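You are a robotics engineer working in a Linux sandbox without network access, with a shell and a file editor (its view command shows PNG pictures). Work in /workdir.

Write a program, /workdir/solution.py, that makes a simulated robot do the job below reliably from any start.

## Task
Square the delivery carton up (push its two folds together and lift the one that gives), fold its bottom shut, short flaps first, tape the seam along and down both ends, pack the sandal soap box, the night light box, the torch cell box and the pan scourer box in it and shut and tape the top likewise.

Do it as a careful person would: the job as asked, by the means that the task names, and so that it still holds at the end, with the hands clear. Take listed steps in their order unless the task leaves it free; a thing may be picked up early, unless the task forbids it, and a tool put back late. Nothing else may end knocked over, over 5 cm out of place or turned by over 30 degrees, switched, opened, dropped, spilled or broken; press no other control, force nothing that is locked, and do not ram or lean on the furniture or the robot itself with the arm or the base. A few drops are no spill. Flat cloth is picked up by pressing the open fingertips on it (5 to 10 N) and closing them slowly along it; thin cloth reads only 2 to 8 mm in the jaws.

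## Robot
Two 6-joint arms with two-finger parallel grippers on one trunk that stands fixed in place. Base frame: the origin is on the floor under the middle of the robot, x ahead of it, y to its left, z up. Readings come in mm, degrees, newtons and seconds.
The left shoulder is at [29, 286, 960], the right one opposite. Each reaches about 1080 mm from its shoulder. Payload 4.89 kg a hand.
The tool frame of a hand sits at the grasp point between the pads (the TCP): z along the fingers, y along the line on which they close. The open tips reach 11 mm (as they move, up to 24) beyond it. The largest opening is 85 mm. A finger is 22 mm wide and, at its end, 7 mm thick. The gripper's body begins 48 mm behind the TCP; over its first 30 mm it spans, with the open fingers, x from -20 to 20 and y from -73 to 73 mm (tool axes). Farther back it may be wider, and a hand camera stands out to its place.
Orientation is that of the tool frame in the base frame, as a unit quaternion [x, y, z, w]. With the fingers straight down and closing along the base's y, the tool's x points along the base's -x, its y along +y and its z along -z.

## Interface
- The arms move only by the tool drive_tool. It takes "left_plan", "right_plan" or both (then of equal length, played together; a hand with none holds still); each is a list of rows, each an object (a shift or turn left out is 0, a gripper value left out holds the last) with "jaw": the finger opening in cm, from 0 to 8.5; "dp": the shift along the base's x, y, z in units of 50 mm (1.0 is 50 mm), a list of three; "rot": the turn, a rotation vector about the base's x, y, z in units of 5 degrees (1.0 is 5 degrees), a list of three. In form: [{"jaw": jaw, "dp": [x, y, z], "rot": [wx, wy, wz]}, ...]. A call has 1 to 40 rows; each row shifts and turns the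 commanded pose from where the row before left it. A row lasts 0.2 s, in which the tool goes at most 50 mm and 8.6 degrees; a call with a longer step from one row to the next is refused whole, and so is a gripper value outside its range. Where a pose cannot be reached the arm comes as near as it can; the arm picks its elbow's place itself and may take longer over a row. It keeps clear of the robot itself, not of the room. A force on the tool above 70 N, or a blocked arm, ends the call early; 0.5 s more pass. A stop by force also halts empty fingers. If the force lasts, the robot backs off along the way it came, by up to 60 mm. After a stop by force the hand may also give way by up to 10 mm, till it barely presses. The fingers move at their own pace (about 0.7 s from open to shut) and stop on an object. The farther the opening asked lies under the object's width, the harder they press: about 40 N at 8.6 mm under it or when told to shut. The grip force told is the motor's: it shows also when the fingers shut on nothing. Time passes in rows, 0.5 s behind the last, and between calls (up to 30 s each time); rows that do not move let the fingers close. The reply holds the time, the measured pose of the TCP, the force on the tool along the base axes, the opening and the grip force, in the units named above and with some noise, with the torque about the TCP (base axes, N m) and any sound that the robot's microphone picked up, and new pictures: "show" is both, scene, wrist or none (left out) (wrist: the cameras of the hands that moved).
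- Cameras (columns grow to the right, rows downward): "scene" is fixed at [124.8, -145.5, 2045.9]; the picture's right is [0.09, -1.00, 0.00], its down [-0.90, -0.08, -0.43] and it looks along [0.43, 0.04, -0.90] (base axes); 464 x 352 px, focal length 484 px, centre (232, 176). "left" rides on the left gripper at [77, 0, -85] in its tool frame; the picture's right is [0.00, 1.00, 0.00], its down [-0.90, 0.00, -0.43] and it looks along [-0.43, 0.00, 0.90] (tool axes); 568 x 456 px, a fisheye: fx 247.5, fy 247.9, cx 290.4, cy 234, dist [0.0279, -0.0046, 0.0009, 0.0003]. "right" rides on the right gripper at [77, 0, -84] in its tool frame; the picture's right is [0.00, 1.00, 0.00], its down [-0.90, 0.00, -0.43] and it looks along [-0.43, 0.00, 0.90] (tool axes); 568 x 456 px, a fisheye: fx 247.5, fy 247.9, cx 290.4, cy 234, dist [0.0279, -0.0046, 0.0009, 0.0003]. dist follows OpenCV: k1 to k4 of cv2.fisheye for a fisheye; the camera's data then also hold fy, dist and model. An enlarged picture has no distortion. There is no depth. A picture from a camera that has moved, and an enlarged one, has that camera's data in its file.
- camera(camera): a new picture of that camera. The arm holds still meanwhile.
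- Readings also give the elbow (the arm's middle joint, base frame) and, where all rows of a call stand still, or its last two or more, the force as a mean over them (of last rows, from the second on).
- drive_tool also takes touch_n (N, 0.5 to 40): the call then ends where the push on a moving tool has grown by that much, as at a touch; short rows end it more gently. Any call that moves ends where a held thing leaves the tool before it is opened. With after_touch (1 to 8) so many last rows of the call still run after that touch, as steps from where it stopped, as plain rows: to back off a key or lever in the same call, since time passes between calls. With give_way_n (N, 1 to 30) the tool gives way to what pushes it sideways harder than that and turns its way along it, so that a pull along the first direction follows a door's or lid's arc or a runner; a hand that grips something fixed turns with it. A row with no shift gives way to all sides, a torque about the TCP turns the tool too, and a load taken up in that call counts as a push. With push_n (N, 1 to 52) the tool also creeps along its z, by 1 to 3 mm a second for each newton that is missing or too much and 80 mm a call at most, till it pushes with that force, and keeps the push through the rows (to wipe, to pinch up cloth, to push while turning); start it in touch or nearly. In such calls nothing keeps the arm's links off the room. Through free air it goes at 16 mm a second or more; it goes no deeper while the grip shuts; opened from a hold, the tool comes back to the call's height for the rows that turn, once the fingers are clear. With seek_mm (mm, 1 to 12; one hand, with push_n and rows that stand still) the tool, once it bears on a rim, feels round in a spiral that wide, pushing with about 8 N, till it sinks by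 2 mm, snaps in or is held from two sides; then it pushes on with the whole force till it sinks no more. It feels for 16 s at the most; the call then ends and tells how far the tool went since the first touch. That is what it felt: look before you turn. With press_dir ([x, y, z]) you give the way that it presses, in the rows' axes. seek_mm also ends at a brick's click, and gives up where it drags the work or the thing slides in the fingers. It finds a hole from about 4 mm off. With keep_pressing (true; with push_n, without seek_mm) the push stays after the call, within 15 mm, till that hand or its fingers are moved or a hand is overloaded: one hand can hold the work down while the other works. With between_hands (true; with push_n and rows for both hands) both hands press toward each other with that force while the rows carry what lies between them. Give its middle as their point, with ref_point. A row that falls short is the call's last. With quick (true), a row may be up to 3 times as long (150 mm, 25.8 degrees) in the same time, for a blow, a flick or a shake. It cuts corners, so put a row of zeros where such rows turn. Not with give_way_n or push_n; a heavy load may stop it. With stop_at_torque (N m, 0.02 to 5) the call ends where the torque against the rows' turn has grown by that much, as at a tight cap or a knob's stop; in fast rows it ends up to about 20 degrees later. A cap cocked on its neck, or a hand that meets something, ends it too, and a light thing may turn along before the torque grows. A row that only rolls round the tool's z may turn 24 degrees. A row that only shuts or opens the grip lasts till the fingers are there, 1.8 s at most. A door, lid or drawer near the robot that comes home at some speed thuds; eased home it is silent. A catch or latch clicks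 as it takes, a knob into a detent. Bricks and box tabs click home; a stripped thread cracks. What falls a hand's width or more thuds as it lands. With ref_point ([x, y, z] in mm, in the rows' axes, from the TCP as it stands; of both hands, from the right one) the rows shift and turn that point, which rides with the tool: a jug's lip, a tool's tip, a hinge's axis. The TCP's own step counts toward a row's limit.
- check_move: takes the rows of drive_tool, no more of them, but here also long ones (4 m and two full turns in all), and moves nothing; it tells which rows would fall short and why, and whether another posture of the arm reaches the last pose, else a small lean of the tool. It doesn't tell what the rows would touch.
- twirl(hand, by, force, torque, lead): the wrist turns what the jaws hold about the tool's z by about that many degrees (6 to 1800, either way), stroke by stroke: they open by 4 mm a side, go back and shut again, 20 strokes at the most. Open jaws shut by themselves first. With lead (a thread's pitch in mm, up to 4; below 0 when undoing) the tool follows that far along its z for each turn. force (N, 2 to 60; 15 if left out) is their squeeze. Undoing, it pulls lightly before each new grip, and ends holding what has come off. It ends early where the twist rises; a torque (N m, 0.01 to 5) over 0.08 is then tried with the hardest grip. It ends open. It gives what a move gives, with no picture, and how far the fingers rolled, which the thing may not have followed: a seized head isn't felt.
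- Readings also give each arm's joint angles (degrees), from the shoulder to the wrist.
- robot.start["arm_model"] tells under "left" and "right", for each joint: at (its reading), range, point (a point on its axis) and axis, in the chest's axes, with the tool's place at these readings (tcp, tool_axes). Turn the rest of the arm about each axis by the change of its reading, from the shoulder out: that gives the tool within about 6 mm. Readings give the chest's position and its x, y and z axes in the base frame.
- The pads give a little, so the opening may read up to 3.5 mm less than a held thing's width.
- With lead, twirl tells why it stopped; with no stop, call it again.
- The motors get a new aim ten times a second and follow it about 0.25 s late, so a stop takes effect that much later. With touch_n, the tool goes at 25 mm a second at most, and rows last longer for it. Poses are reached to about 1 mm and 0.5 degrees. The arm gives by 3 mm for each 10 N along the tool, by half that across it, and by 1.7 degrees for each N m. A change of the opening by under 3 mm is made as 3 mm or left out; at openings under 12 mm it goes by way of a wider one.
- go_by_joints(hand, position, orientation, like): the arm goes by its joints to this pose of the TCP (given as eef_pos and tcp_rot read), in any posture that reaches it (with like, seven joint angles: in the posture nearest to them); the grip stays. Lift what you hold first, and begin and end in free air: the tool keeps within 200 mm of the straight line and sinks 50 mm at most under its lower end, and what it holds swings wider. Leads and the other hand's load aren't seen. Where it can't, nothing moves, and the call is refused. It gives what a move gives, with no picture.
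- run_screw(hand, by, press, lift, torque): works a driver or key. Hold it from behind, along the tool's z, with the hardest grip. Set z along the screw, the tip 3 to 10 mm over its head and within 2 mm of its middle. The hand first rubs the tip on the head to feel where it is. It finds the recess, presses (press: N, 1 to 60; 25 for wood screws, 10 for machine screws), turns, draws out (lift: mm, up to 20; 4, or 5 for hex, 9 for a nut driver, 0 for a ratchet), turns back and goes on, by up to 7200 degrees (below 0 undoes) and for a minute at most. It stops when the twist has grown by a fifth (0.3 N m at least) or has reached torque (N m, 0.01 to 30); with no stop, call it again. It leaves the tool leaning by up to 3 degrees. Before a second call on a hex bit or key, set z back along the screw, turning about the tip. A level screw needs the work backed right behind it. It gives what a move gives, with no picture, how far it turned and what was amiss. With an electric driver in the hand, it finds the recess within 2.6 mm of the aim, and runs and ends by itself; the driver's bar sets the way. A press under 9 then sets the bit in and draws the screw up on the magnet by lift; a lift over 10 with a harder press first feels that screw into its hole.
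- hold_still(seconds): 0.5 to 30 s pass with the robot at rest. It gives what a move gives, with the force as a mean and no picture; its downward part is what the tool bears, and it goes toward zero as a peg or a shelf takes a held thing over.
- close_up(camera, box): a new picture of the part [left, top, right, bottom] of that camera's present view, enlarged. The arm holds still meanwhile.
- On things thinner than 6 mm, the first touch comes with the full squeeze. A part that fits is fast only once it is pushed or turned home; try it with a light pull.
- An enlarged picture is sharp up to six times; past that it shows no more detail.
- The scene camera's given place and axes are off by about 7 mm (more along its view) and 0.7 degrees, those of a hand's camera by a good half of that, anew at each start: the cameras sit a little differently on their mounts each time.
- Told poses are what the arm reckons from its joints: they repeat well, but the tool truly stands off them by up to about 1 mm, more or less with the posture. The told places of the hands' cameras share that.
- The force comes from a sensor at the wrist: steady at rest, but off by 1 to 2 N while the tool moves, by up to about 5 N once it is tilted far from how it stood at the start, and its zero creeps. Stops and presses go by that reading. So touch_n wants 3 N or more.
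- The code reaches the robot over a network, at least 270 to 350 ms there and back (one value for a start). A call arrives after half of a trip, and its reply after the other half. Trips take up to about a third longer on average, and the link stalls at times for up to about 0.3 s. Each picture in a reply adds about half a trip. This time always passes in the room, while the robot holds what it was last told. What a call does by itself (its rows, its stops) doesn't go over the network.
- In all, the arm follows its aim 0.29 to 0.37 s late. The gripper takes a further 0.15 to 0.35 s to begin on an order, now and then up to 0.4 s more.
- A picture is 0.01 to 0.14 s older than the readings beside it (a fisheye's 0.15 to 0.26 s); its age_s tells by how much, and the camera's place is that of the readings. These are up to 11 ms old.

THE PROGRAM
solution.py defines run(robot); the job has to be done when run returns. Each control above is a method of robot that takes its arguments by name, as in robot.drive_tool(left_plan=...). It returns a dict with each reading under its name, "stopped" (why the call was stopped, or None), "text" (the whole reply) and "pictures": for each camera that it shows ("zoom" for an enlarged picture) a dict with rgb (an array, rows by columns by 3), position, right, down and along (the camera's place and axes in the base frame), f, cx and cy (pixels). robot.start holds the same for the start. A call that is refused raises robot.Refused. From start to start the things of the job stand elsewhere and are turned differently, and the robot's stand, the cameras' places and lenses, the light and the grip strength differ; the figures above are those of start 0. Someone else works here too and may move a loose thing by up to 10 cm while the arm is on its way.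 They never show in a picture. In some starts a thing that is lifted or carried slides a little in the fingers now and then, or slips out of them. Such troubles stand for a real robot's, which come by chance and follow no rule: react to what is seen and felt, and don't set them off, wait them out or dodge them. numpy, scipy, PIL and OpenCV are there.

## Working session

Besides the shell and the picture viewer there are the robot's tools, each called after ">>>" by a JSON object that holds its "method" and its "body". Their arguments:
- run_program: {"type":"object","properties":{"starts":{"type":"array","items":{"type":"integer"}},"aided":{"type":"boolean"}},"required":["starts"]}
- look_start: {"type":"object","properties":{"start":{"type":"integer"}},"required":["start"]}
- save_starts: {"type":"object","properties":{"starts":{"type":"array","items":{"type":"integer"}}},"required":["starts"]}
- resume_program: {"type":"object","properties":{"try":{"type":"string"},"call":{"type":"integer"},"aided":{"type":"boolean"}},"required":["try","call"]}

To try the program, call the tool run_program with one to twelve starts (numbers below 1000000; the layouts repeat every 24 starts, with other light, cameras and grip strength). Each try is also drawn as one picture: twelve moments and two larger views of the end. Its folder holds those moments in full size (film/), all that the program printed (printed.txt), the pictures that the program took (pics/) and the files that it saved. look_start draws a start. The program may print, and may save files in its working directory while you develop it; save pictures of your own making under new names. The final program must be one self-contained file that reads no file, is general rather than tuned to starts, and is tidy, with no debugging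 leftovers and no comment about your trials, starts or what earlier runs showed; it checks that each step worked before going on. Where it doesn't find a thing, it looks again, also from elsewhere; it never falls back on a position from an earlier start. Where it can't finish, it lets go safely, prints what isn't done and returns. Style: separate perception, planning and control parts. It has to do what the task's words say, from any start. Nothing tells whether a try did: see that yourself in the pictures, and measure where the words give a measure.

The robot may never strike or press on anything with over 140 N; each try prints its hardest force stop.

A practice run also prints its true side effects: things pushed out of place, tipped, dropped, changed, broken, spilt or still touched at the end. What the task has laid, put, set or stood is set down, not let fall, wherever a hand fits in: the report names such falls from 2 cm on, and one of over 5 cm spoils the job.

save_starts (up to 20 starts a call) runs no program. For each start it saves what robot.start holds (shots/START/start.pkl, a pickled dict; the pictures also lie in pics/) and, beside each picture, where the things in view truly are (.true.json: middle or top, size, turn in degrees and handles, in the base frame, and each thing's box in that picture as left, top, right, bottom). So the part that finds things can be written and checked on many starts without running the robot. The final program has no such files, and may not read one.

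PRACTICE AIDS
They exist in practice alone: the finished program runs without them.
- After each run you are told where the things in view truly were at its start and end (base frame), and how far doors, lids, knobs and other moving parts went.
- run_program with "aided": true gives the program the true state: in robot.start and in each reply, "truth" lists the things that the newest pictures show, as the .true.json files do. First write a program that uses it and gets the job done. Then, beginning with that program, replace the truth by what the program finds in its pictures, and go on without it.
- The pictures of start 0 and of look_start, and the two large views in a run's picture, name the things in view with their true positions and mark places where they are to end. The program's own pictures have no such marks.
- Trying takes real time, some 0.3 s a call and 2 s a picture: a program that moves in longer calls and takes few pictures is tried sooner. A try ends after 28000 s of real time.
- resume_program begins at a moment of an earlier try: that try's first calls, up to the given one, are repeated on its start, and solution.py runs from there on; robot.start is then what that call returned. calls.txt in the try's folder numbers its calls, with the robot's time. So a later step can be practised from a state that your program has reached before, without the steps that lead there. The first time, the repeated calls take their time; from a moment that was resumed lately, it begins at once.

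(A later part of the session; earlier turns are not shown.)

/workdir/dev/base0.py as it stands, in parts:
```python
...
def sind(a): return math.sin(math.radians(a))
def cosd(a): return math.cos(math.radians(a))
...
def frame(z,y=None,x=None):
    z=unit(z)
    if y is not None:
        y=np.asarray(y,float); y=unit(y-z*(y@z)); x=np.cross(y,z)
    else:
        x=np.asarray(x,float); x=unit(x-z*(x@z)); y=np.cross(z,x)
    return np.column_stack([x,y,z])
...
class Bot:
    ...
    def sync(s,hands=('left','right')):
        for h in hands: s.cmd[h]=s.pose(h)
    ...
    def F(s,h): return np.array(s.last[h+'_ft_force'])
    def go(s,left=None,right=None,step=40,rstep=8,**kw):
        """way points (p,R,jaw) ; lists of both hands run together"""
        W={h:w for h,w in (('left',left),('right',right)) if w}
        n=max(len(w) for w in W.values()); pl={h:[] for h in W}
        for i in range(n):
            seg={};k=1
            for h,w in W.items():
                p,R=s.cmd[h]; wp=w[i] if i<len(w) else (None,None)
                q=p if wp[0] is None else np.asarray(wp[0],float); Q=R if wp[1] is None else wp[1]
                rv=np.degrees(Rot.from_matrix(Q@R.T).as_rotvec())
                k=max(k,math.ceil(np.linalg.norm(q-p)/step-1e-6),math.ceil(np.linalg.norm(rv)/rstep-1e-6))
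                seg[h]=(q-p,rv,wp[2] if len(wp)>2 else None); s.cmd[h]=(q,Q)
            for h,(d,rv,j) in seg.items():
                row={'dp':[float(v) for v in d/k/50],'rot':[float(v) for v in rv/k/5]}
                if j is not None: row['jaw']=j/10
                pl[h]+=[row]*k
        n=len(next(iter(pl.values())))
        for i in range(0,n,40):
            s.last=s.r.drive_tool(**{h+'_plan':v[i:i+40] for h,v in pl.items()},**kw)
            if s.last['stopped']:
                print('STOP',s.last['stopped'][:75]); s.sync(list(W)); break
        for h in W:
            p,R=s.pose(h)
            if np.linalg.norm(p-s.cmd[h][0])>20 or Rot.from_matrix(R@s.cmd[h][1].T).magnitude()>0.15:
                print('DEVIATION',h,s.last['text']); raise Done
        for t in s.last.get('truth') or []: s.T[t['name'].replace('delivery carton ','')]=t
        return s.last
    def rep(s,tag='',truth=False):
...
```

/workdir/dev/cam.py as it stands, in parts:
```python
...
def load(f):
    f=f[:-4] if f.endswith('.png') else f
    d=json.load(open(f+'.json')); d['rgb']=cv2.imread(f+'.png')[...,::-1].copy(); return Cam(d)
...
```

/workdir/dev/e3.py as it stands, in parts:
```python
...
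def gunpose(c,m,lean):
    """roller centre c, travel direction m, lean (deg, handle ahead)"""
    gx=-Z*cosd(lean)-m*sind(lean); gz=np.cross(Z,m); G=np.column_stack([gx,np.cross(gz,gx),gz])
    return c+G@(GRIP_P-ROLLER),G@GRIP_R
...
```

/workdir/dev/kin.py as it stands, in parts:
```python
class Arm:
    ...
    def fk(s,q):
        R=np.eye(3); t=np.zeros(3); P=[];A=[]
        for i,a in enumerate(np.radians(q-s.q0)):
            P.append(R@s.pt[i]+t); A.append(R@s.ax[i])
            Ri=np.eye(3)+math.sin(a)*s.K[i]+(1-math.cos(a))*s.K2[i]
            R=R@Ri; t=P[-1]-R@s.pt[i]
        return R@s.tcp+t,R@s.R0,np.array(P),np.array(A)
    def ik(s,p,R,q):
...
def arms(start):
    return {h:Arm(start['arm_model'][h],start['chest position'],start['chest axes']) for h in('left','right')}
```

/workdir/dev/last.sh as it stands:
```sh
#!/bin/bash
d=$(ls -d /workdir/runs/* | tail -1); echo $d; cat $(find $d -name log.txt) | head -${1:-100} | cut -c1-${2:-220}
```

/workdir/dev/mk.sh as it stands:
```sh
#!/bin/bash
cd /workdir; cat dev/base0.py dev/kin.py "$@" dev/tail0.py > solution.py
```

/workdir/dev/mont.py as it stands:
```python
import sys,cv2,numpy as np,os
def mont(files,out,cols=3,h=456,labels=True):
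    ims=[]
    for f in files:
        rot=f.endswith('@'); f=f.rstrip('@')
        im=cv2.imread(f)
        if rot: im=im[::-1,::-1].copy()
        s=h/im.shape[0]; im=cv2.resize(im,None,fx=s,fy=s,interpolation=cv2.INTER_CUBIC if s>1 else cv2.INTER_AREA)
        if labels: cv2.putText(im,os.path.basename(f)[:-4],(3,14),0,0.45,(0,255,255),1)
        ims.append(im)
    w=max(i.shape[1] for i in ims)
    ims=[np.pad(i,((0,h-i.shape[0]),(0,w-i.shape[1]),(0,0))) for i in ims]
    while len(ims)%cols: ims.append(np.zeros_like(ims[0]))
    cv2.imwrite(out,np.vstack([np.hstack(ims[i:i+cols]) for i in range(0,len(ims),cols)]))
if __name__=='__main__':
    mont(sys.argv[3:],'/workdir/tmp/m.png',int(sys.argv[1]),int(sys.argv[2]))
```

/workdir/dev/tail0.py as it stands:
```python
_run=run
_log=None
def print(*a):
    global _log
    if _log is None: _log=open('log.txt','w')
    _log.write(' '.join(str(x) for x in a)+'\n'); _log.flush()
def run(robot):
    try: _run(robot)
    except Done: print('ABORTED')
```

```bash
cd /workdir; dev/last.sh 60 400; d=$(ls -d runs/* | tail -1); python3 dev/mont.py 4 380 $(ls $d/pics/*.png | grep -v /000_ | head -12)
```

```text
/workdir/runs/011_start1
at t=9.3 | l [514,-89,776] F[1.9,0.7,0.1] w85 | r [449,-641,772] F[-0.3,0.0,0.0] w45
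STOP stopped in row 1 (left hand): the force on the tool changed by as much as w
grip t=14.6 | l [514,-89,763] F[0.8,1.4,8.5] w86 | r [448,-641,772] F[0.7,-0.6,0.6] w22
lift t=17.2 | l [514,-89,763] F[1.1,-0.1,7.9] w86 | r [449,-641,872] F[0.0,0.1,-5.5] w22
ready t=30.7 | l [514,-89,763] F[0.4,-0.2,8.5] w86 | r [635,-334,995] F[-1.3,-1.1,-3.6] w22
STOP stopped in row 2 (right hand): the force on the tool changed by as much as 
touch t=33.6 | l [514,-89,763] F[2.2,0.3,1.4] w85 | r [635,-334,959] F[-1.8,-0.3,-2.1] w22
[ 599.9 -329.4  765.3]
press t=34.8 | l [514,-89,764] F[1.9,0.0,2.3] w85 | r [635,-334,959] F[-1.0,-0.1,3.6] w22
roll t=37.4 | l [514,-89,764] F[2.7,-0.2,2.6] w85 | r [606,-334,959] F[-0.2,-0.1,3.5] w22
[-0.16, 0.02, -0.12]
roll t=39.4 | l [514,-89,764] F[2.4,-0.1,2.7] w85 | r [575,-335,959] F[-0.2,-0.3,4.2] w22
[-0.14, 0.05, -0.14]
roll t=41.3 | l [514,-89,764] F[2.2,0.2,3.0] w85 | r [545,-335,959] F[-0.1,-0.5,4.5] w22
[-0.14, 0.05, -0.13]
roll t=43.3 | l [514,-89,764] F[2.2,0.3,2.8] w85 | r [515,-334,959] F[-0.4,-0.1,4.4] w22
[-0.14, 0.02, -0.15]
lean15 t=47.1 | l [514,-89,764] F[2.0,0.6,3.0] w85 | r [464,-334,962] F[-1.1,0.6,3.9] w22
[-0.12, -0.14, -0.16]
lean25 t=49.0 | l [514,-89,764] F[1.8,0.2,2.4] w85 | r [430,-334,955] F[-0.5,-0.4,3.5] w22
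[-0.18, -0.28, -0.12]
lean35 t=51.2 | l [514,-89,763] F[1.4,1.4,2.0] w85 | r [397,-334,943] F[-1.6,-0.2,1.2] w22
[-0.04, -0.19, -0.1]
lean40 t=52.8 | l [514,-89,763] F[1.6,0.8,1.4] w85 | r [389,-333,938] F[-0.7,-0.6,0.6] w22
[-0.14, -0.2, -0.14]
DEVIATION right time_s: 54.0
left_eef_pos: [514.3, -89.3, 763.3]
left_tcp_rot: [-0.683, 0.684, -0.181, -0.181]
left_ft_force: [1.9, 0.5, 1.6]
left_moment: [0.02, 0.25, -0.15]
left_width: 85.3
left_finger_force: 0.3
left_joint angles: [27.6, 41.1, 0.0, 107.0, 162.8, 63.9, 121.0]
left_elbow: [304.0, 284.0, 1280.1]
right_eef_pos: [388.9, -331.9, 937.4]
right_tcp_rot: [0.706, -0.526, -0.035, -0.472]
right_ft_force: [-1.8, -1.2, 1.7]
right_moment: [-0.09, -0.26, -0.16]
right_width: 22.1
right_finger_force: 30.8
right_joint angles: [-55.1, -33.2, 0.0, 152.9, 89.4, 39.7, -176.2]
right_elbow: [-67.1, -224.9, 1316.0]
right hand out of reach, approached as far as the arm can: row 1 (row 1: joint 6 at its end (1 is at the shoulder); short by 6.0 mm and 1.0 degrees)
right joints allow a turn about the tool's z of: [350.0, 0.0]
chest position: [-0.2, -0.2, 960.0]
chest axes: [[1.0, 0.0, 0.0], [0.0, 1.0, 0.0], [0.0, 0.0, 1.0]]
ABORTED
```

View /workdir/tmp/m.png

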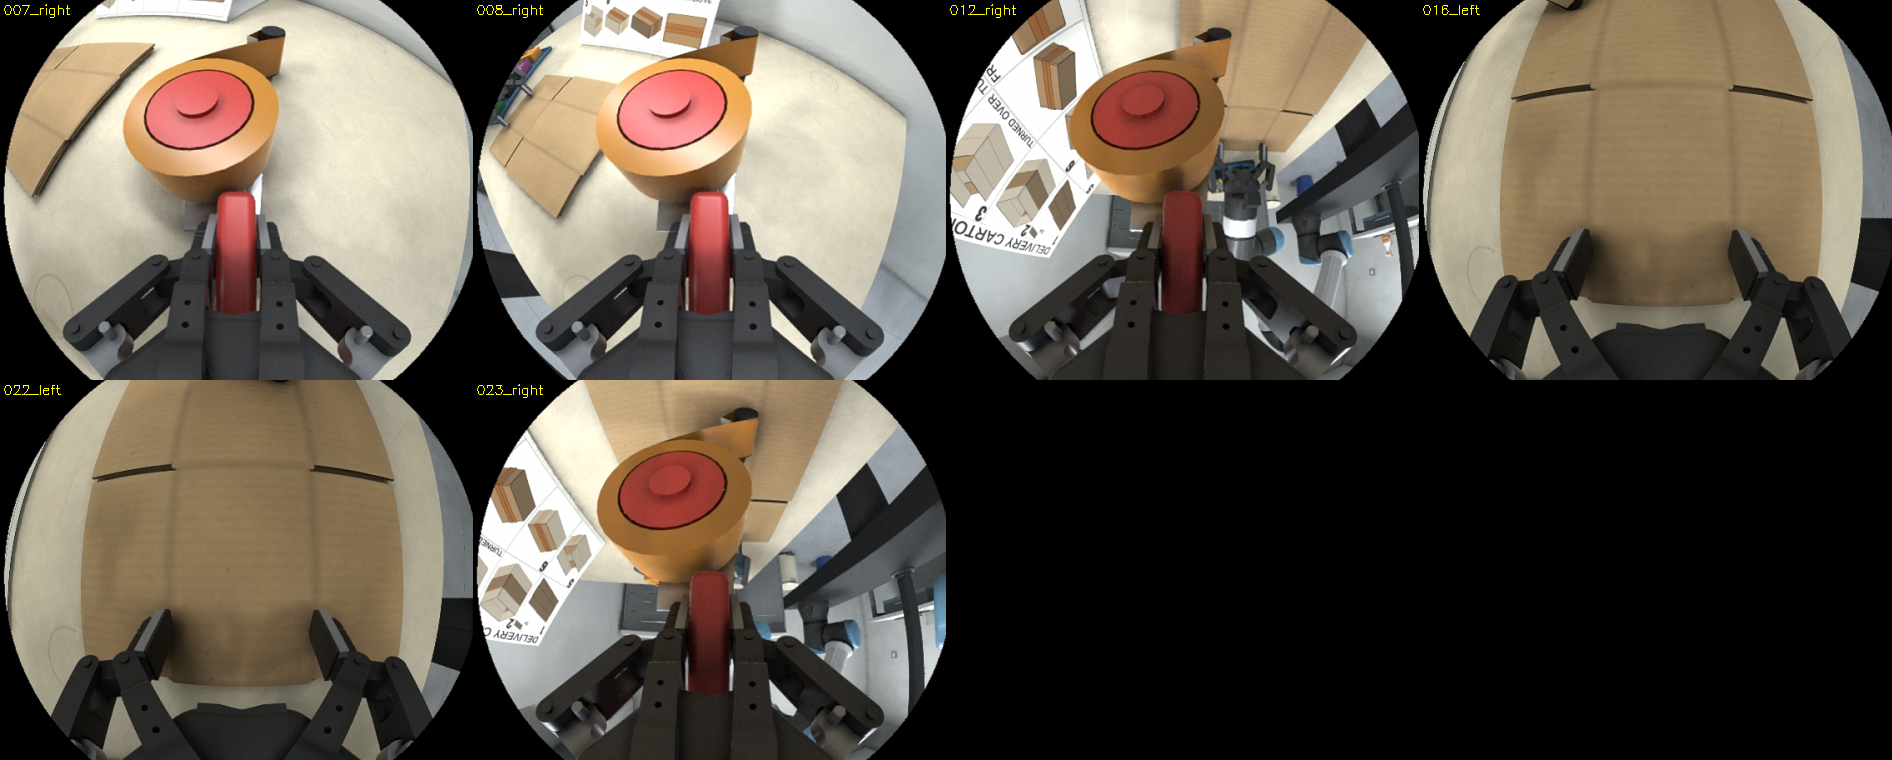

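```bash
cd /workdir; python3 -c "
import cv2
a=cv2.imread('runs/011_start1/film.png')[600:]; b=cv2.imread('runs/011_start1/pics/023_right.png')[0:150,200:440]
b=cv2.resize(b,(640,400),interpolation=cv2.INTER_CUBIC)
import numpy as np
cv2.imwrite('tmp/m.png',np.hstack([a,b]))"; cat runs/011_start1/calls.txt | tr '\n' ';'
```

```text
1 6.4 s drive_tool;2 9.3 s drive_tool;3 11.1 s drive_tool;4 12.3 s drive_tool;5 14.6 s drive_tool;6 17.2 s drive_tool;7 26.4 s drive_tool;8 28.3 s drive_tool;9 30.7 s drive_tool;10 33.6 s drive_tool;11 34.8 s drive_tool;12 35.2 s camera;13 37.4 s drive_tool;14 39.4 s drive_tool;15 41.3 s drive_tool;16 43.3 s drive_tool;17 43.7 s camera;18 44.3 s camera;19 47.1 s drive_tool;20 49.0 s drive_tool;21 51.2 s drive_tool;22 52.8 s drive_tool;23 54.0 s drive_tool;
```

View /workdir/tmp/m.png

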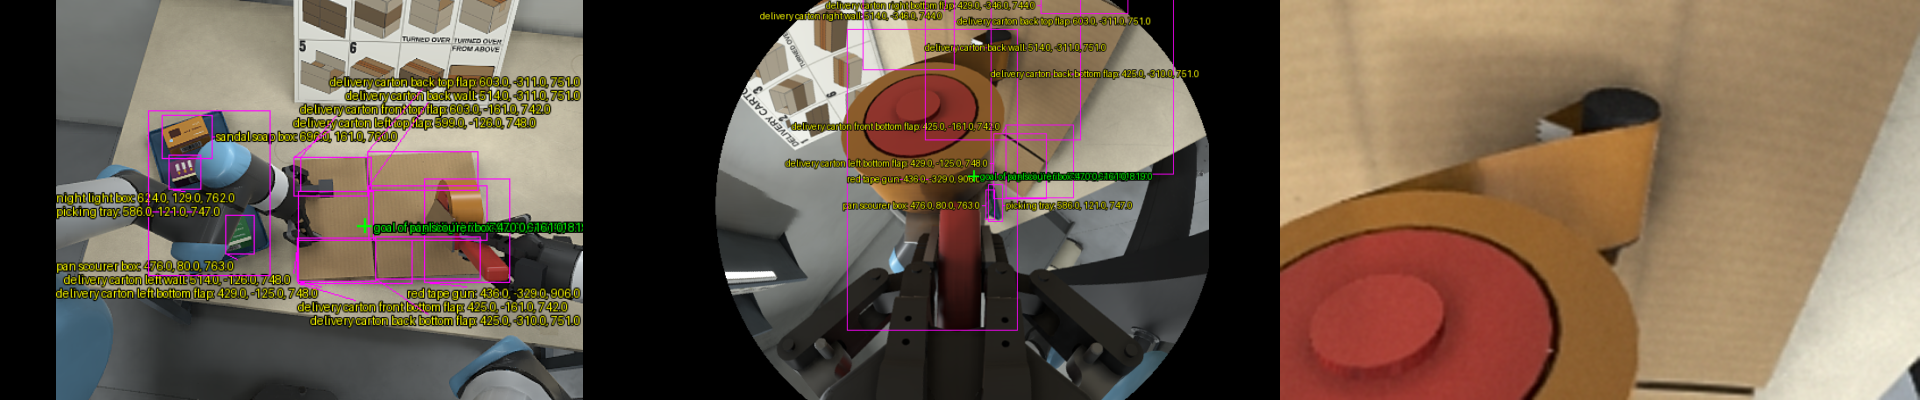

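```bash
cd /workdir
python3 - <<'EOF'
s=open('dev/base0.py').read()
s=s.replace("s.sync(list(W)); break","s.sync(); break")
open('dev/base0.py','w').write(s)
s=open('dev/e3.py').read()
open('dev/gun0.py','w').write(s[:s.index('def run')])
EOF
cat > dev/e4.py <<'EOF'
def run(robot):
    b=Bot(robot); m=-X
    b.go(left=[([514,-60,900],None),([560,100,900],frame([0,-0.7,-0.7],x=Z))])
    def trial(c,lean,d,L=30,m=-X):
        c=np.array(c,float)
        b.go(right=[gunpose(c+Z*30,m,lean)]); f0=b.F('right')
        b.go(right=[gunpose(c-Z*15,m,lean)],touch_n=4)
        c=b.cmd['right'][0]-gunpose(np.zeros(3),m,lean)[0]; c=c-Z*d
        b.go(right=[gunpose(c,m,lean)]*6); print('trial',c,lean,d,'press',b.F('right')-f0)
        b.go(right=[gunpose(c+m*L,m,lean)],step=5); print(' rolled',b.F('right')-f0)
        b.go(right=[gunpose(c+m*(L+15)+Z*20,m,lean)],step=5,show='wrist'); print(' lifted',b.F('right')-f0, [k for k in b.last if 'sound' in k or 'hear' in k])
    trial([560,-330,765],0,5)
    trial([560,-330,765],-35,4)
    trial([510,-126,762],0,3)
    trial([510,-126,762],-35,4)
    robot.camera(camera='left')
EOF
dev/mk.sh dev/gun0.py dev/e4.py
```

```text
(no output)
```

>>> {"method": "resume_program", "body": {"try": "runs/011_start1", "call": 9, "aided": true}}

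```text
start 1: the program ran to its end; ended at 79 s after 22 calls; force stops 0; side effects: tape gun is still touched; picture: runs/012_start1/film.png
truly, at the start (base frame, mm): delivery carton middle [514.0, -161.0, 742.0], turned -90.0 degrees; sandal soap box middle [696.0, 161.0, 760.0], turned 111.0 degrees; delivery carton inside top [469.0, -161.0, 818.0], turned -90.0 degrees; night light box middle [624.0, 129.0, 762.0], turned 106.0 degrees; torch cell box middle [547.0, 112.0, 758.0], turned 110.0 degrees; pan scourer box middle [476.0, 80.0, 763.0], turned 105.0 degrees; picking tray middle [586.0, 121.0, 747.0], turned 108.0 degrees; delivery carton back top flap middle [602.0, -311.0, 751.0], turned to 0.0 degrees (shut 90.0, open 0.0); carton leaflet middle [856.0, -277.0, 873.0], turned -94.0 degrees; delivery carton back wall middle [514.0, -311.0, 751.0], turned to 178.0 degrees (shut 90.0, open 0.0); delivery carton front top flap middle [603.0, -161.0, 742.0], turned to 0.0 degrees (shut 90.0, open 0.0); delivery carton left top flap middle [599.0, -126.0, 748.0], turned to 0.0 degrees (shut 90.0, open 0.0); delivery carton back bottom flap middle [425.0, -311.0, 751.0], turned to 0.0 degrees (shut 90.0, open 0.0); delivery carton left wall middle [514.0, -126.0, 748.0], turned to 2.0 degrees (shut 90.0, open 0.0); red tape gun middle [490.0, -603.0, 769.0], turned 25.0 degrees; delivery carton front bottom flap middle [425.0, -161.0, 742.0], turned to 0.0 degrees (shut 90.0, open 0.0)
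truly, at the end (base frame, mm): delivery carton middle [514.0, -159.0, 742.0], turned -90.0 degrees; sandal soap box middle [696.0, 161.0, 760.0], turned 111.0 degrees; delivery carton inside top [469.0, -158.0, 818.0], turned -90.0 degrees; night light box middle [624.0, 129.0, 762.0], turned 106.0 degrees; torch cell box middle [547.0, 112.0, 758.0], turned 110.0 degrees; pan scourer box middle [476.0, 80.0, 763.0], turned 105.0 degrees; red tape gun middle [589.0, -127.0, 863.0], turned 179.0 degrees; picking tray middle [586.0, 121.0, 747.0], turned 108.0 degrees; delivery carton left top flap middle [599.0, -124.0, 748.0], turned to 0.0 degrees (shut 90.0, open 0.0); delivery carton front top flap middle [603.0, -159.0, 742.0], turned to 0.0 degrees (shut 90.0, open 0.0); delivery carton left wall middle [514.0, -124.0, 748.0], turned to 2.0 degrees (shut 90.0, open 0.0); delivery carton back top flap middle [602.0, -309.0, 751.0], turned to 0.0 degrees (shut 90.0, open 0.0); delivery carton left bottom flap middle [429.0, -123.0, 748.0], turned to 0.0 degrees (shut 90.0, open 0.0); delivery carton front bottom flap middle [425.0, -158.0, 742.0], turned to 0.0 degrees (shut 90.0, open 0.0); delivery carton back wall middle [513.0, -309.0, 751.0], turned to 178.0 degrees (shut 90.0, open 0.0); carton leaflet middle [856.0, -277.0, 873.0], turned -94.0 degrees
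truly, parts that move: delivery carton back top flap turns from 90 (shut) to 0 (open) degrees: 0 at the start, 0 to 0 on the way, 0 at the end; delivery carton back wall turns from 90 (shut) to 0 (open) degrees: 178 at the start, 178 to 178 on the way, 178 at the end; delivery carton front top flap turns from 90 (shut) to 0 (open) degrees: 0 at the start, 0 to 0 on the way, 0 at the end; delivery carton left top flap turns from 90 (shut) to 0 (open) degrees: 0 at the start, 0 to 0 on the way, 0 at the end; delivery carton back bottom flap turns from 90 (shut) to 0 (open) degrees: 0 at the start, 0 to 0 on the way, 0 at the end; delivery carton left wall turns from 90 (shut) to 0 (open) degrees: 2 at the start, 2 to 2 on the way, 2 at the end; delivery carton front bottom flap turns from 90 (shut) to 0 (open) degrees: 0 at the start, 0 to 0 on the way, 0 at the end; delivery carton left bottom flap turns from 90 (shut) to 0 (open) degrees: 0 at the start, 0 to 0 on the way, 0 at the end
```

```bash
cd /workdir; dev/last.sh 60 200 | grep -v STOP; d=$(ls -d runs/* | tail -1); python3 dev/mont.py 4 380 $(ls $d/pics/*.png | grep -v /000_ | tail -4)
```

```text
/workdir/runs/012_start1
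trial [ 560.8 -330.1  758.3] 0 5 press [ 1.8  0.9 14.1]
 rolled [ 1.6  0.6 14. ]
 lifted [ 0.4  0.6 -0.2] []
trial [ 559.  -329.7  758.8] -35 4 press [ 0.  -0.6  7.6]
 rolled [ 1.2 -0.3  9.2]
 lifted [-0.2  1.   0.3] []
trial [ 510.1 -125.9  760.8] 0 3 press [0.5 0.2 8.5]
 rolled [0.9 0.5 9.5]
 lifted [-0.4 -0.7  0.1] []
trial [ 510.1 -125.9  758.7] -35 4 press [1.5 0.1 9.1]
 rolled [1.3 0.4 8.1]
 lifted [ 0.6 -0.3  1. ] []
```

View /workdir/tmp/m.png

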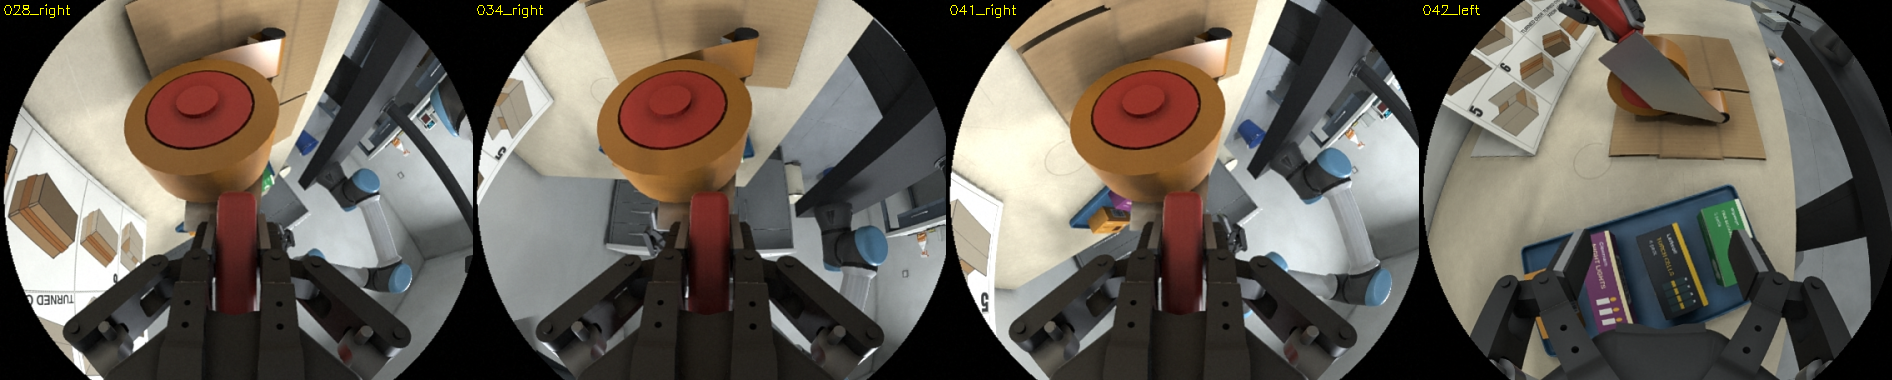

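```bash
cd /workdir
cat > dev/mock.py <<'EOF'
import sys,os
exec(open('/workdir/dev/base0.py').read()); exec(open('/workdir/dev/kin.py').read())
def spheres(arm,q,w):
    p,R,P,A=arm.fk(q); out=[]
    def cap(a,b,r,n):
        for t in np.linspace(0,1,n): out.append(np.r_[a+(b-a)*t,r])
    cap(P[1],P[2]-A[2]*((P[2]-P[1])@A[2]),60,8)
    cap(P[2],P[3],48,9); cap(P[3],P[4],45,4); cap(P[4],p-R[:,2]*242,42,4)
    cap(p-R[:,2]*270,p-R[:,2]*125,40,6)
    T=lambda x,y,z,r: out.append(np.r_[p+R@[x,y,z],r])
    for s in(-1,1):
        T(0,s*(w/2+3),8,10);T(0,s*(w/2+5),-10,11);T(0,s*(w/2+15),-32,15);T(0,s*(42+w/7),-65,19)
    T(0,0,-75,25);T(80,0,-98,19);T(55,0,-112,10);T(-38,0,-100,20)
    return np.array(out)
class Mock:
    class Refused(Exception): pass
    def __init__(s,st,verbose=True):
        s.start=st; s.A=arms(st); s.q={h:s.A[h].q0.copy() for h in s.A}; s.w={h:85. for h in s.A}; s.n=0; s.t=0
        s.c={h:(np.array(st[h+'_eef_pos'],float),Rot.from_quat(st[h+'_tcp_rot']).as_matrix()) for h in s.A}; s.verbose=verbose
    def reply(s):
        d={'stopped':None,'text':'','time_s':round(s.t,1),'pictures':{},'truth':[]}
        for h in s.A:
            d[h+'_eef_pos']=list(s.c[h][0]); d[h+'_tcp_rot']=list(Rot.from_matrix(s.c[h][1]).as_quat()); d[h+'_ft_force']=[0,0,0]; d[h+'_moment']=[0,0,0]; d[h+'_width']=s.w[h]
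            d[h+'_joint angles']=list(np.insert(s.q[h],2,0))
        return d
    def drive_tool(s,left_plan=None,right_plan=None,**kw):
        pl={h:v for h,v in(('left',left_plan),('right',right_plan)) if v}; s.n+=1
        Q={h:[] for h in pl}; gap=1e9; low=1e9; bad=''
        for i in range(len(next(iter(pl.values())))):
            for h,v in pl.items():
                r=v[i]; p,R=s.c[h]; p=p+np.array(r.get('dp',[0,0,0]))*50; R=Rot.from_rotvec(np.radians(np.array(r.get('rot',[0,0,0]))*5.)).as_matrix()@R
                s.c[h]=(p,R); s.w[h]=r.get('jaw',s.w[h]/10)*10
                q=s.A[h].ik(p,R,s.q[h])
                if q is None: bad+=f' NOIK-{h}'; q=s.q[h]
                if ((q<s.A[h].lim[:,0])|(q>s.A[h].lim[:,1])).any() and 'LIM' not in bad: bad+=f' LIM-{h}'
                s.q[h]=q; Q[h].append(q)
            a,b=[spheres(s.A[h],s.q[h],s.w[h]) for h in('left','right')]
            gap=min(gap,(np.linalg.norm(a[:,None,:3]-b[None,:,:3],axis=2)-a[:,None,3]-b[None,:,3]).min())
            low=min(low,min((x[:25+6,2]-x[:25+6,3]).min() for x in(a,b))-740); s.t+=.2
        s.t+=.9
        o=f'{s.n:3d} gap{gap:.0f} low{low:.0f}'
        for h,v in Q.items():
            v=np.array(v); o+=f" {h[0]}{np.round(v[-1]).astype(int).tolist()} q5min{np.abs(v[:,4]).min():.0f}"
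        if s.verbose or bad: print(o.replace(', ',','),bad[:40])
        return s.reply()
    def hold_still(s,seconds): s.n+=1; s.t+=seconds; return s.reply()
    def camera(s,**k): s.n+=1; return s.reply()
    close_up=camera
if __name__=='__main__':
    ns={}; exec(open('/workdir/solution.py').read(),ns); ns['print']=lambda *a:None
    ns['run'](Mock(pickle.load(open(f'/workdir/shots/{sys.argv[1]}/start.pkl','rb'))))
EOF
cat > dev/st0.py <<'EOF'
def tipl(j): return float(np.interp(j,[0,20,40,52,60,70,85],[24,23.5,21.7,20,18.5,16,11]))
def tip(p,R,j=0,dx=0): return (np.asarray(p,float)-R[:,2]*tipl(j)-R[:,0]*dx,R,j)
def square(b,o,u,v,shift=70,hold=20):
    P=lambda a,c,h: o+a*u+c*v+h*Z
    def Lpose(t,a):
        R=frame(u*sind(t)-Z*cosd(t),x=-u); return tip(P(a,0,1.5+22*sind(t)),R,60,-11)
    def Rpose(t,a,h,d):
        R=frame(u*sind(t)-Z*cosd(t),x=u); return tip(P(a,0,h)+R[:,2]*d,R,60,-11)
    RR=frame(-Z,x=u)
    b.go(left=[(P(-125,0,150),frame(-Z,x=-u),60)],right=[(P(290,0,150),RR,60)])
    b.go(left=[Lpose(0,-114)],right=[(P(290,0,20),RR)])
    b.go(right=[(b.cmd['right'][0]-u*40,RR)],touch_n=6)
    a0=(b.cmd['right'][0]-o)@u-11
    b.go(right=[Rpose(0,a0-2,16,8),Rpose(0,a0-22,36,8)],step=3);b.rep('lift')
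    st={'m':0}
    def pose(th):
        sh=min(shift,max(st['m'],150*(1-cosd(th)))); st['m']=sh; al=-114+sh
        return Lpose(np.clip((th-40)*0.7,0,48),al),Rpose(np.clip((th-50)*0.5,0,30),al+220+150*cosd(th)+5*sind(th),150*sind(th)+6,12)
    def sweep(a,c,**kw):
        w=[pose(t) for t in np.linspace(a,c,max(2,int(abs(c-a)/4)))]
        b.go(left=[x[0] for x in w],right=[x[1] for x in w],step=15,rstep=4,**kw); b.rep(f'th{c}',True)
    sweep(25,116,show='scene'); sweep(116,122,show='scene')
    b.r.hold_still(seconds=hold)
    sweep(122,68,show='scene')
    b.go(left=[(b.cmd['left'][0]-u*25+Z*10,None)],right=[(b.cmd['right'][0]+u*20,None)],show='scene'); b.rep('free',True)
    return P(shift,0,0)
def clamp(C,u,d,gap,tau=35,j=70):
    out={}
    for h,s in(('left',-1),('right',1)):
        R=frame(-s*u*cosd(tau)-d*sind(tau),x=d); out[h]=[tip(C+s*u*gap,R,j,11)]
    return out
def cat(ws): return {h:sum((w[h] for w in ws),[]) for h in('left','right')}
def standup(b,o,u,v):
    d=lambda a: Z*cosd(a)+v*sind(a)
    C=o+Z*77+u*10
    b.go(left=[(b.cmd['left'][0]-u*30+Z*150,None)],right=[(b.cmd['right'][0]+u*20+Z*40,None)])
    mid={'left':[(C-u*170+Z*120,frame(-Z,x=v))],'right':[(C+u*170+Z*120,frame(-Z,x=v))]}
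    b.go(left=[(C-u*170+Z*120,frame(-Z,x=-v))],right=[(C+u*170+Z*120,frame(-Z,x=-v))])
    b.go(**cat([clamp(C+Z*60,u,d(-45),150),clamp(C,u,d(-45),140)]))
    b.go(**clamp(C,u,d(-45),114),step=5,show='scene'); b.rep('near',True)
    b.go(**clamp(C,u,d(-45),108),step=2,show='scene'); b.rep('squeeze',True)
    b.go(**cat([clamp(C+Z*80,u,d(-45),108)]+[clamp(C+Z*80,u,d(a),108) for a in range(-40,46,5)]),step=15,show='scene'); b.rep('turned',True)
    C=C+Z*(126.5-77)
    b.go(**clamp(C,u,d(45),108),step=5,show='scene'); b.rep('down',True)
    b.go(**clamp(C,u,d(45),130),step=4)
    b.go(**clamp(C+Z*170,u,d(0),170),show='scene'); b.rep('free',True)
    return C
EOF
cat > dev/e5.py <<'EOF'
def run(robot):
    b=Bot(robot); u=-Y; v=X
    o=square(b,np.array([514,-161,740.]),u,v)
    C=standup(b,o,u,v); print(C)
    for t in b.last['truth']:
        if 'carton' in t['name']: print(t)
EOF
dev/mk.sh dev/st0.py dev/e5.py; python3 dev/mock.py 1
```

```text
  1 gap299 low160 l[33,27,94,122,90,-57] q5min90 r[-21,5,125,130,90,-111] q5min90 
  2 gap299 low105 l[33,39,99,138,90,-57] q5min90 r[-21,22,131,154,90,-111] q5min90 
  3 gap259 low105 r[-16,22,131,154,90,-106] q5min90 
  4 gap238 low105 r[-13,18,131,149,90,-103] q5min90 
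  5 gap143 low66 l[23,47,111,182,47,-58] q5min47 r[15,15,116,122,119,-73] q5min90 
  6 gap127 low66 l[23,47,111,182,47,-58] q5min47 r[16,16,115,122,119,-71] q5min119 
  8 gap127 low66 l[32,41,101,153,73,-57] q5min47 r[-11,5,125,132,99,-101] q5min99 
  9 gap275 low110 l[30,38,104,153,73,-59] q5min73 r[-13,5,125,133,99,-103] q5min99 
 10 gap279 low148 l[27,22,103,133,73,-61] q5min73 r[-16,1,123,126,99,-106] q5min99 
 11 gap201 low160 l[36,27,86,114,90,36] q5min75 r[-16,0,122,122,90,-16] q5min90 
 12 gap212 low41 l[24,53,118,231,54,111] q5min52 r[-46,24,138,124,31,-2] q5min31 
 13 gap234 low40 l[27,54,115,230,57,112] q5min55 r[-43,24,140,131,29,2] q5min29 
 14 gap222 low40 l[27,54,115,229,57,113] q5min57 r[-43,24,141,132,29,3] q5min29 
 15 gap222 low53 l[19,37,97,119,25,124] q5min25 r[-28,29,101,68,58,67] q5min29 
 16 gap222 low137 l[19,40,98,123,25,124] q5min25 r[-28,32,102,72,58,67] q5min58 
 17 gap229 low137 l[17,39,100,119,25,119] q5min25 r[-30,32,100,71,60,66] q5min58 
 18 gap279 low160 l[16,14,112,149,38,117] q5min28 r[-40,6,105,68,51,34] q5min51 
```

```bash
cd /workdir; python3 - <<'EOF'
s=open('dev/st0.py').read()
s=s.replace("d=lambda a: Z*cosd(a)+v*sind(a)","d=lambda a: Z*cosd(a+25)+v*sind(a+25)").replace("tau=35","tau=40").replace("u,d(0),170","u,d(-10),170")
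open('dev/st0.py','w').write(s)
EOF
dev/mk.sh dev/st0.py dev/e5.py; python3 dev/mock.py 1 | tail -7
```

```text
 12 gap209 low113 l[23,43,118,201,52,118] q5min51 r[-40,20,133,124,43,28] q5min43 
 13 gap234 low111 l[26,44,115,201,54,121] q5min52 r[-38,19,135,128,42,31] q5min42 
 14 gap222 low111 l[26,44,115,200,54,121] q5min54 r[-37,19,135,129,42,32] q5min42 
 15 gap222 low124 l[19,46,79,69,23,107] q5min23 r[-25,39,89,52,64,81] q5min42 
 16 gap222 low115 l[19,48,80,72,23,107] q5min23 r[-25,42,90,56,64,81] q5min64 
 17 gap230 low115 l[17,47,81,71,24,104] q5min23 r[-27,42,88,55,66,80] q5min64 
 18 gap278 low149 l[16,15,104,124,39,116] q5min26 r[-36,9,99,65,59,48] q5min59 
```

>>> {"method": "run_program", "body": {"starts": [1], "aided": true}}

```text
start 1: the program ran to its end; ended at 71 s after 18 calls; force stops 0; side effects: none; picture: runs/013_start1/film.png
truly, at the start (base frame, mm): delivery carton middle [514.0, -161.0, 742.0], turned -90.0 degrees; sandal soap box middle [696.0, 161.0, 760.0], turned 111.0 degrees; delivery carton inside top [469.0, -161.0, 818.0], turned -90.0 degrees; night light box middle [624.0, 129.0, 762.0], turned 106.0 degrees; torch cell box middle [547.0, 112.0, 758.0], turned 110.0 degrees; pan scourer box middle [476.0, 80.0, 763.0], turned 105.0 degrees; picking tray middle [586.0, 121.0, 747.0], turned 108.0 degrees; delivery carton back top flap middle [602.0, -311.0, 751.0], turned to 0.0 degrees (shut 90.0, open 0.0); carton leaflet middle [856.0, -277.0, 873.0], turned -94.0 degrees; delivery carton back wall middle [514.0, -311.0, 751.0], turned to 178.0 degrees (shut 90.0, open 0.0); delivery carton front top flap middle [603.0, -161.0, 742.0], turned to 0.0 degrees (shut 90.0, open 0.0); delivery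 carton left top flap middle [599.0, -126.0, 748.0], turned to 0.0 degrees (shut 90.0, open 0.0); delivery carton back bottom flap middle [425.0, -311.0, 751.0], turned to 0.0 degrees (shut 90.0, open 0.0); delivery carton left wall middle [514.0, -126.0, 748.0], turned to 2.0 degrees (shut 90.0, open 0.0); red tape gun middle [490.0, -603.0, 769.0], turned 25.0 degrees; delivery carton front bottom flap middle [425.0, -161.0, 742.0], turned to 0.0 degrees (shut 90.0, open 0.0)
truly, at the end (base frame, mm): delivery carton middle [440.0, -241.0, 866.0], turned -90.0 degrees; sandal soap box middle [697.0, 165.0, 760.0], turned 111.0 degrees; delivery carton inside top [516.0, -241.0, 911.0], turned -90.0 degrees; night light box middle [625.0, 133.0, 762.0], turned 106.0 degrees; torch cell box middle [548.0, 117.0, 758.0], turned 110.0 degrees; pan scourer box middle [476.0, 87.0, 763.0], turned 105.0 degrees; delivery carton right bottom flap middle [516.0, -353.0, 951.0], turned to -0.0 degrees (shut 90.0, open 0.0); delivery carton left bottom flap middle [517.0, -129.0, 951.0], turned to -0.0 degrees (shut 90.0, open 0.0); delivery carton right wall middle [516.0, -353.0, 866.0], turned to 89.9 degrees (shut 90.0, open 0.0); delivery carton left wall middle [517.0, -129.0, 866.0], turned to 89.9 degrees (shut 90.0, open 0.0); delivery carton front bottom flap middle [440.0, -241.0, 955.0], turned to 0.0 degrees (shut 90.0, open 0.0); delivery carton back bottom flap middle [593.0, -241.0, 955.0], turned to -0.0 degrees (shut 90.0, open 0.0); delivery carton back wall middle [593.0, -241.0, 866.0], turned to 90.1 degrees (shut 90.0, open 0.0); delivery carton right top flap middle [516.0, -353.0, 782.0], turned to -0.0 degrees (shut 90.0, open 0.0); delivery carton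 left top flap middle [517.0, -129.0, 782.0], turned to -0.0 degrees (shut 90.0, open 0.0); red tape gun middle [490.0, -603.0, 769.0], turned 25.0 degrees
truly, parts that move: delivery carton back top flap turns from 90 (shut) to 0 (open) degrees: 0 at the start, -0.3 to 0 on the way, -0.3 at the end; delivery carton back wall turns from 90 (shut) to 0 (open) degrees: 178 at the start, 45 to 178 on the way, 90.1 at the end; delivery carton front top flap turns from 90 (shut) to 0 (open) degrees: 0 at the start, 0 to 0.5 on the way, 0.5 at the end; delivery carton left top flap turns from 90 (shut) to 0 (open) degrees: 0 at the start, 0 to 0 on the way, -0 at the end; delivery carton back bottom flap turns from 90 (shut) to 0 (open) degrees: 0 at the start, 0 to 0 on the way, -0 at the end; delivery carton left wall turns from 90 (shut) to 0 (open) degrees: 2 at the start, 2 to 135 on the way, 89.9 at the end; delivery carton front bottom flap turns from 90 (shut) to 0 (open) degrees: 0 at the start, 0 to 0 on the way, 0 at the end; delivery carton left bottom flap turns from 90 (shut) to 0 (open) degrees: 0 at the start, 0 to 0 on the way, -0 at the end
```

```bash
cd /workdir; dev/last.sh 40 200 | grep -v STOP; d=$(ls -d runs/* | tail -1); python3 dev/mont.py 4 300 $(ls $d/pics/*.png | grep -v /000_ | tail -8)
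```

```text
/workdir/runs/013_start1
lift t=11.2 | l [515,-26,760] F[0.1,28.0,3.7] w60 | r [514,-413,789] F[0.6,-30.2,3.9] w60
th116 t=16.9 | l [514,-98,772] F[2.5,-8.4,24.5] w60 | r [513,-284,892] F[1.3,-4.8,-0.3] w60
    C[514.0, -245.0, 759.0] yaw-90.0 tilt9 lw=129 rw=129 
th122 t=18.7 | l [514,-96,773] F[3.1,-2.2,26.6] w60 | r [514,-274,889] F[0.8,-20.2,13.5] w60
    C[514.0, -248.0, 761.0] yaw-90.0 tilt10 lw=135 rw=135 
th68 t=43.4 | l [514,-101,762] F[0.8,0.5,-0.6] w60 | r [514,-408,893] F[0.5,0.7,-0.3] w60
    C[514.0, -244.0, 742.0] yaw-90.0 tilt0 lw=92 rw=92 
free t=44.7 | l [514,-76,772] F[1.2,-0.4,-0.8] w60 | r [514,-428,893] F[0.6,0.3,-0.2] w60
    C[514.0, -244.0, 742.0] yaw-90.0 tilt0 lw=92 rw=92 
near t=56.1 | l [513,-108,818] F[2.7,1.9,0.3] w70 | r [513,-374,818] F[-1.2,-1.3,0.8] w70
    C[514.0, -241.0, 742.0] yaw-90.0 tilt0 rw=90 lw=90 
squeeze t=57.9 | l [514,-109,818] F[2.5,17.5,0.2] w72 | r [513,-373,819] F[-1.1,-16.4,0.2] w72
    C[515.0, -241.0, 742.0] yaw-90.0 tilt0 lw=90 rw=90 
turned t=63.9 | l [517,-109,897] F[6.3,17.2,1.4] w72 | r [517,-373,897] F[-2.3,-15.6,0.2] w72
    C[440.0, -241.0, 895.0] yaw-90.0 tilt90 rw=90 lw=90 
down t=66.5 | l [517,-109,867] F[6.0,18.1,5.0] w72 | r [516,-373,867] F[-2.1,-18.4,2.0] w72
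    C[440.0, -241.0, 866.0] yaw-90.0 tilt90 lw=90 rw=90 
free t=70.6 | l [514,-52,1039] F[3.7,1.5,0.3] w70 | r [514,-430,1038] F[-1.5,-0.8,0.0] w70
    C[440.0, -241.0, 866.0] yaw-90.0 tilt90 rw=90 lw=90 
[ 514.  -241.   866.5]
{'name': 'delivery carton', 'centre': [440.0, -241.0, 866.0], 'size': [220.0, 101.0, 4.0], 'yaw': -90.0, 'tilt': 90, 'foot_top_z': [816.0, 917.0]}
{'name': 'delivery carton inside', 'top': [516.0, -241.0, 911.0], 'size': [208.0, 138.0], 'yaw': -90.0}
{'name': 'delivery carton right bottom flap', 'centre': [516.0, -353.0, 951.0], 'handles': [[492.0, -353.0, 981.0]], 'moves': 'turns', 'axis': [-1.0, 0.0, 0.0], 'pivot': [516.0, -353.0, 913.0], 'now':
{'name': 'delivery carton left bottom flap', 'centre': [517.0, -129.0, 951.0], 'handles': [[541.0, -129.0, 981.0]], 'moves': 'turns', 'axis': [1.0, 0.0, 0.0], 'pivot': [517.0, -129.0, 913.0], 'now': -
{'name': 'delivery carton right wall', 'centre': [516.0, -353.0, 866.0], 'moves': 'turns', 'axis': [0.0, 0.0, 1.0], 'pivot': [441.0, -351.0, 866.0], 'now': 89.9, 'shut_open': [90.0, 0.0]}
{'name': 'delivery carton left wall', 'centre': [517.0, -129.0, 866.0], 'moves': 'turns', 'axis': [0.0, 0.0, 1.0], 'pivot': [592.0, -131.0, 866.0], 'now': 89.9, 'shut_open': [90.0, 0.0]}
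{'name': 'delivery carton front bottom flap', 'centre': [440.0, -241.0, 955.0], 'handles': [[440.0, -205.0, 985.0]], 'moves': 'turns', 'axis': [0.0, 1.0, 0.0], 'pivot': [440.0, -241.0, 917.0], 'now': 
{'name': 'delivery carton back bottom flap', 'centre': [593.0, -241.0, 955.0], 'handles': [[593.0, -277.0, 985.0]], 'moves': 'turns', 'axis': [0.0, -1.0, 0.0], 'pivot': [593.0, -241.0, 917.0], 'now': 
{'name': 'delivery carton back wall', 'centre': [593.0, -241.0, 866.0], 'moves': 'turns', 'axis': [0.0, 0.0, 1.0], 'pivot': [591.0, -351.0, 866.0], 'now': 90.1, 'shut_open': [90.0, 0.0]}
{'name': 'delivery carton right top flap', 'centre': [516.0, -353.0, 782.0], 'handles': [[516.0, -353.0, 752.0]], 'moves': 'turns', 'axis': [1.0, 0.0, 0.0], 'pivot': [516.0, -353.0, 820.0], 'now': -0.
{'name': 'delivery carton left top flap', 'centre': [517.0, -129.0, 782.0], 'handles': [[517.0, -129.0, 752.0]], 'moves': 'turns', 'axis': [-1.0, 0.0, 0.0], 'pivot': [517.0, -129.0, 820.0], 'now': -0.
```

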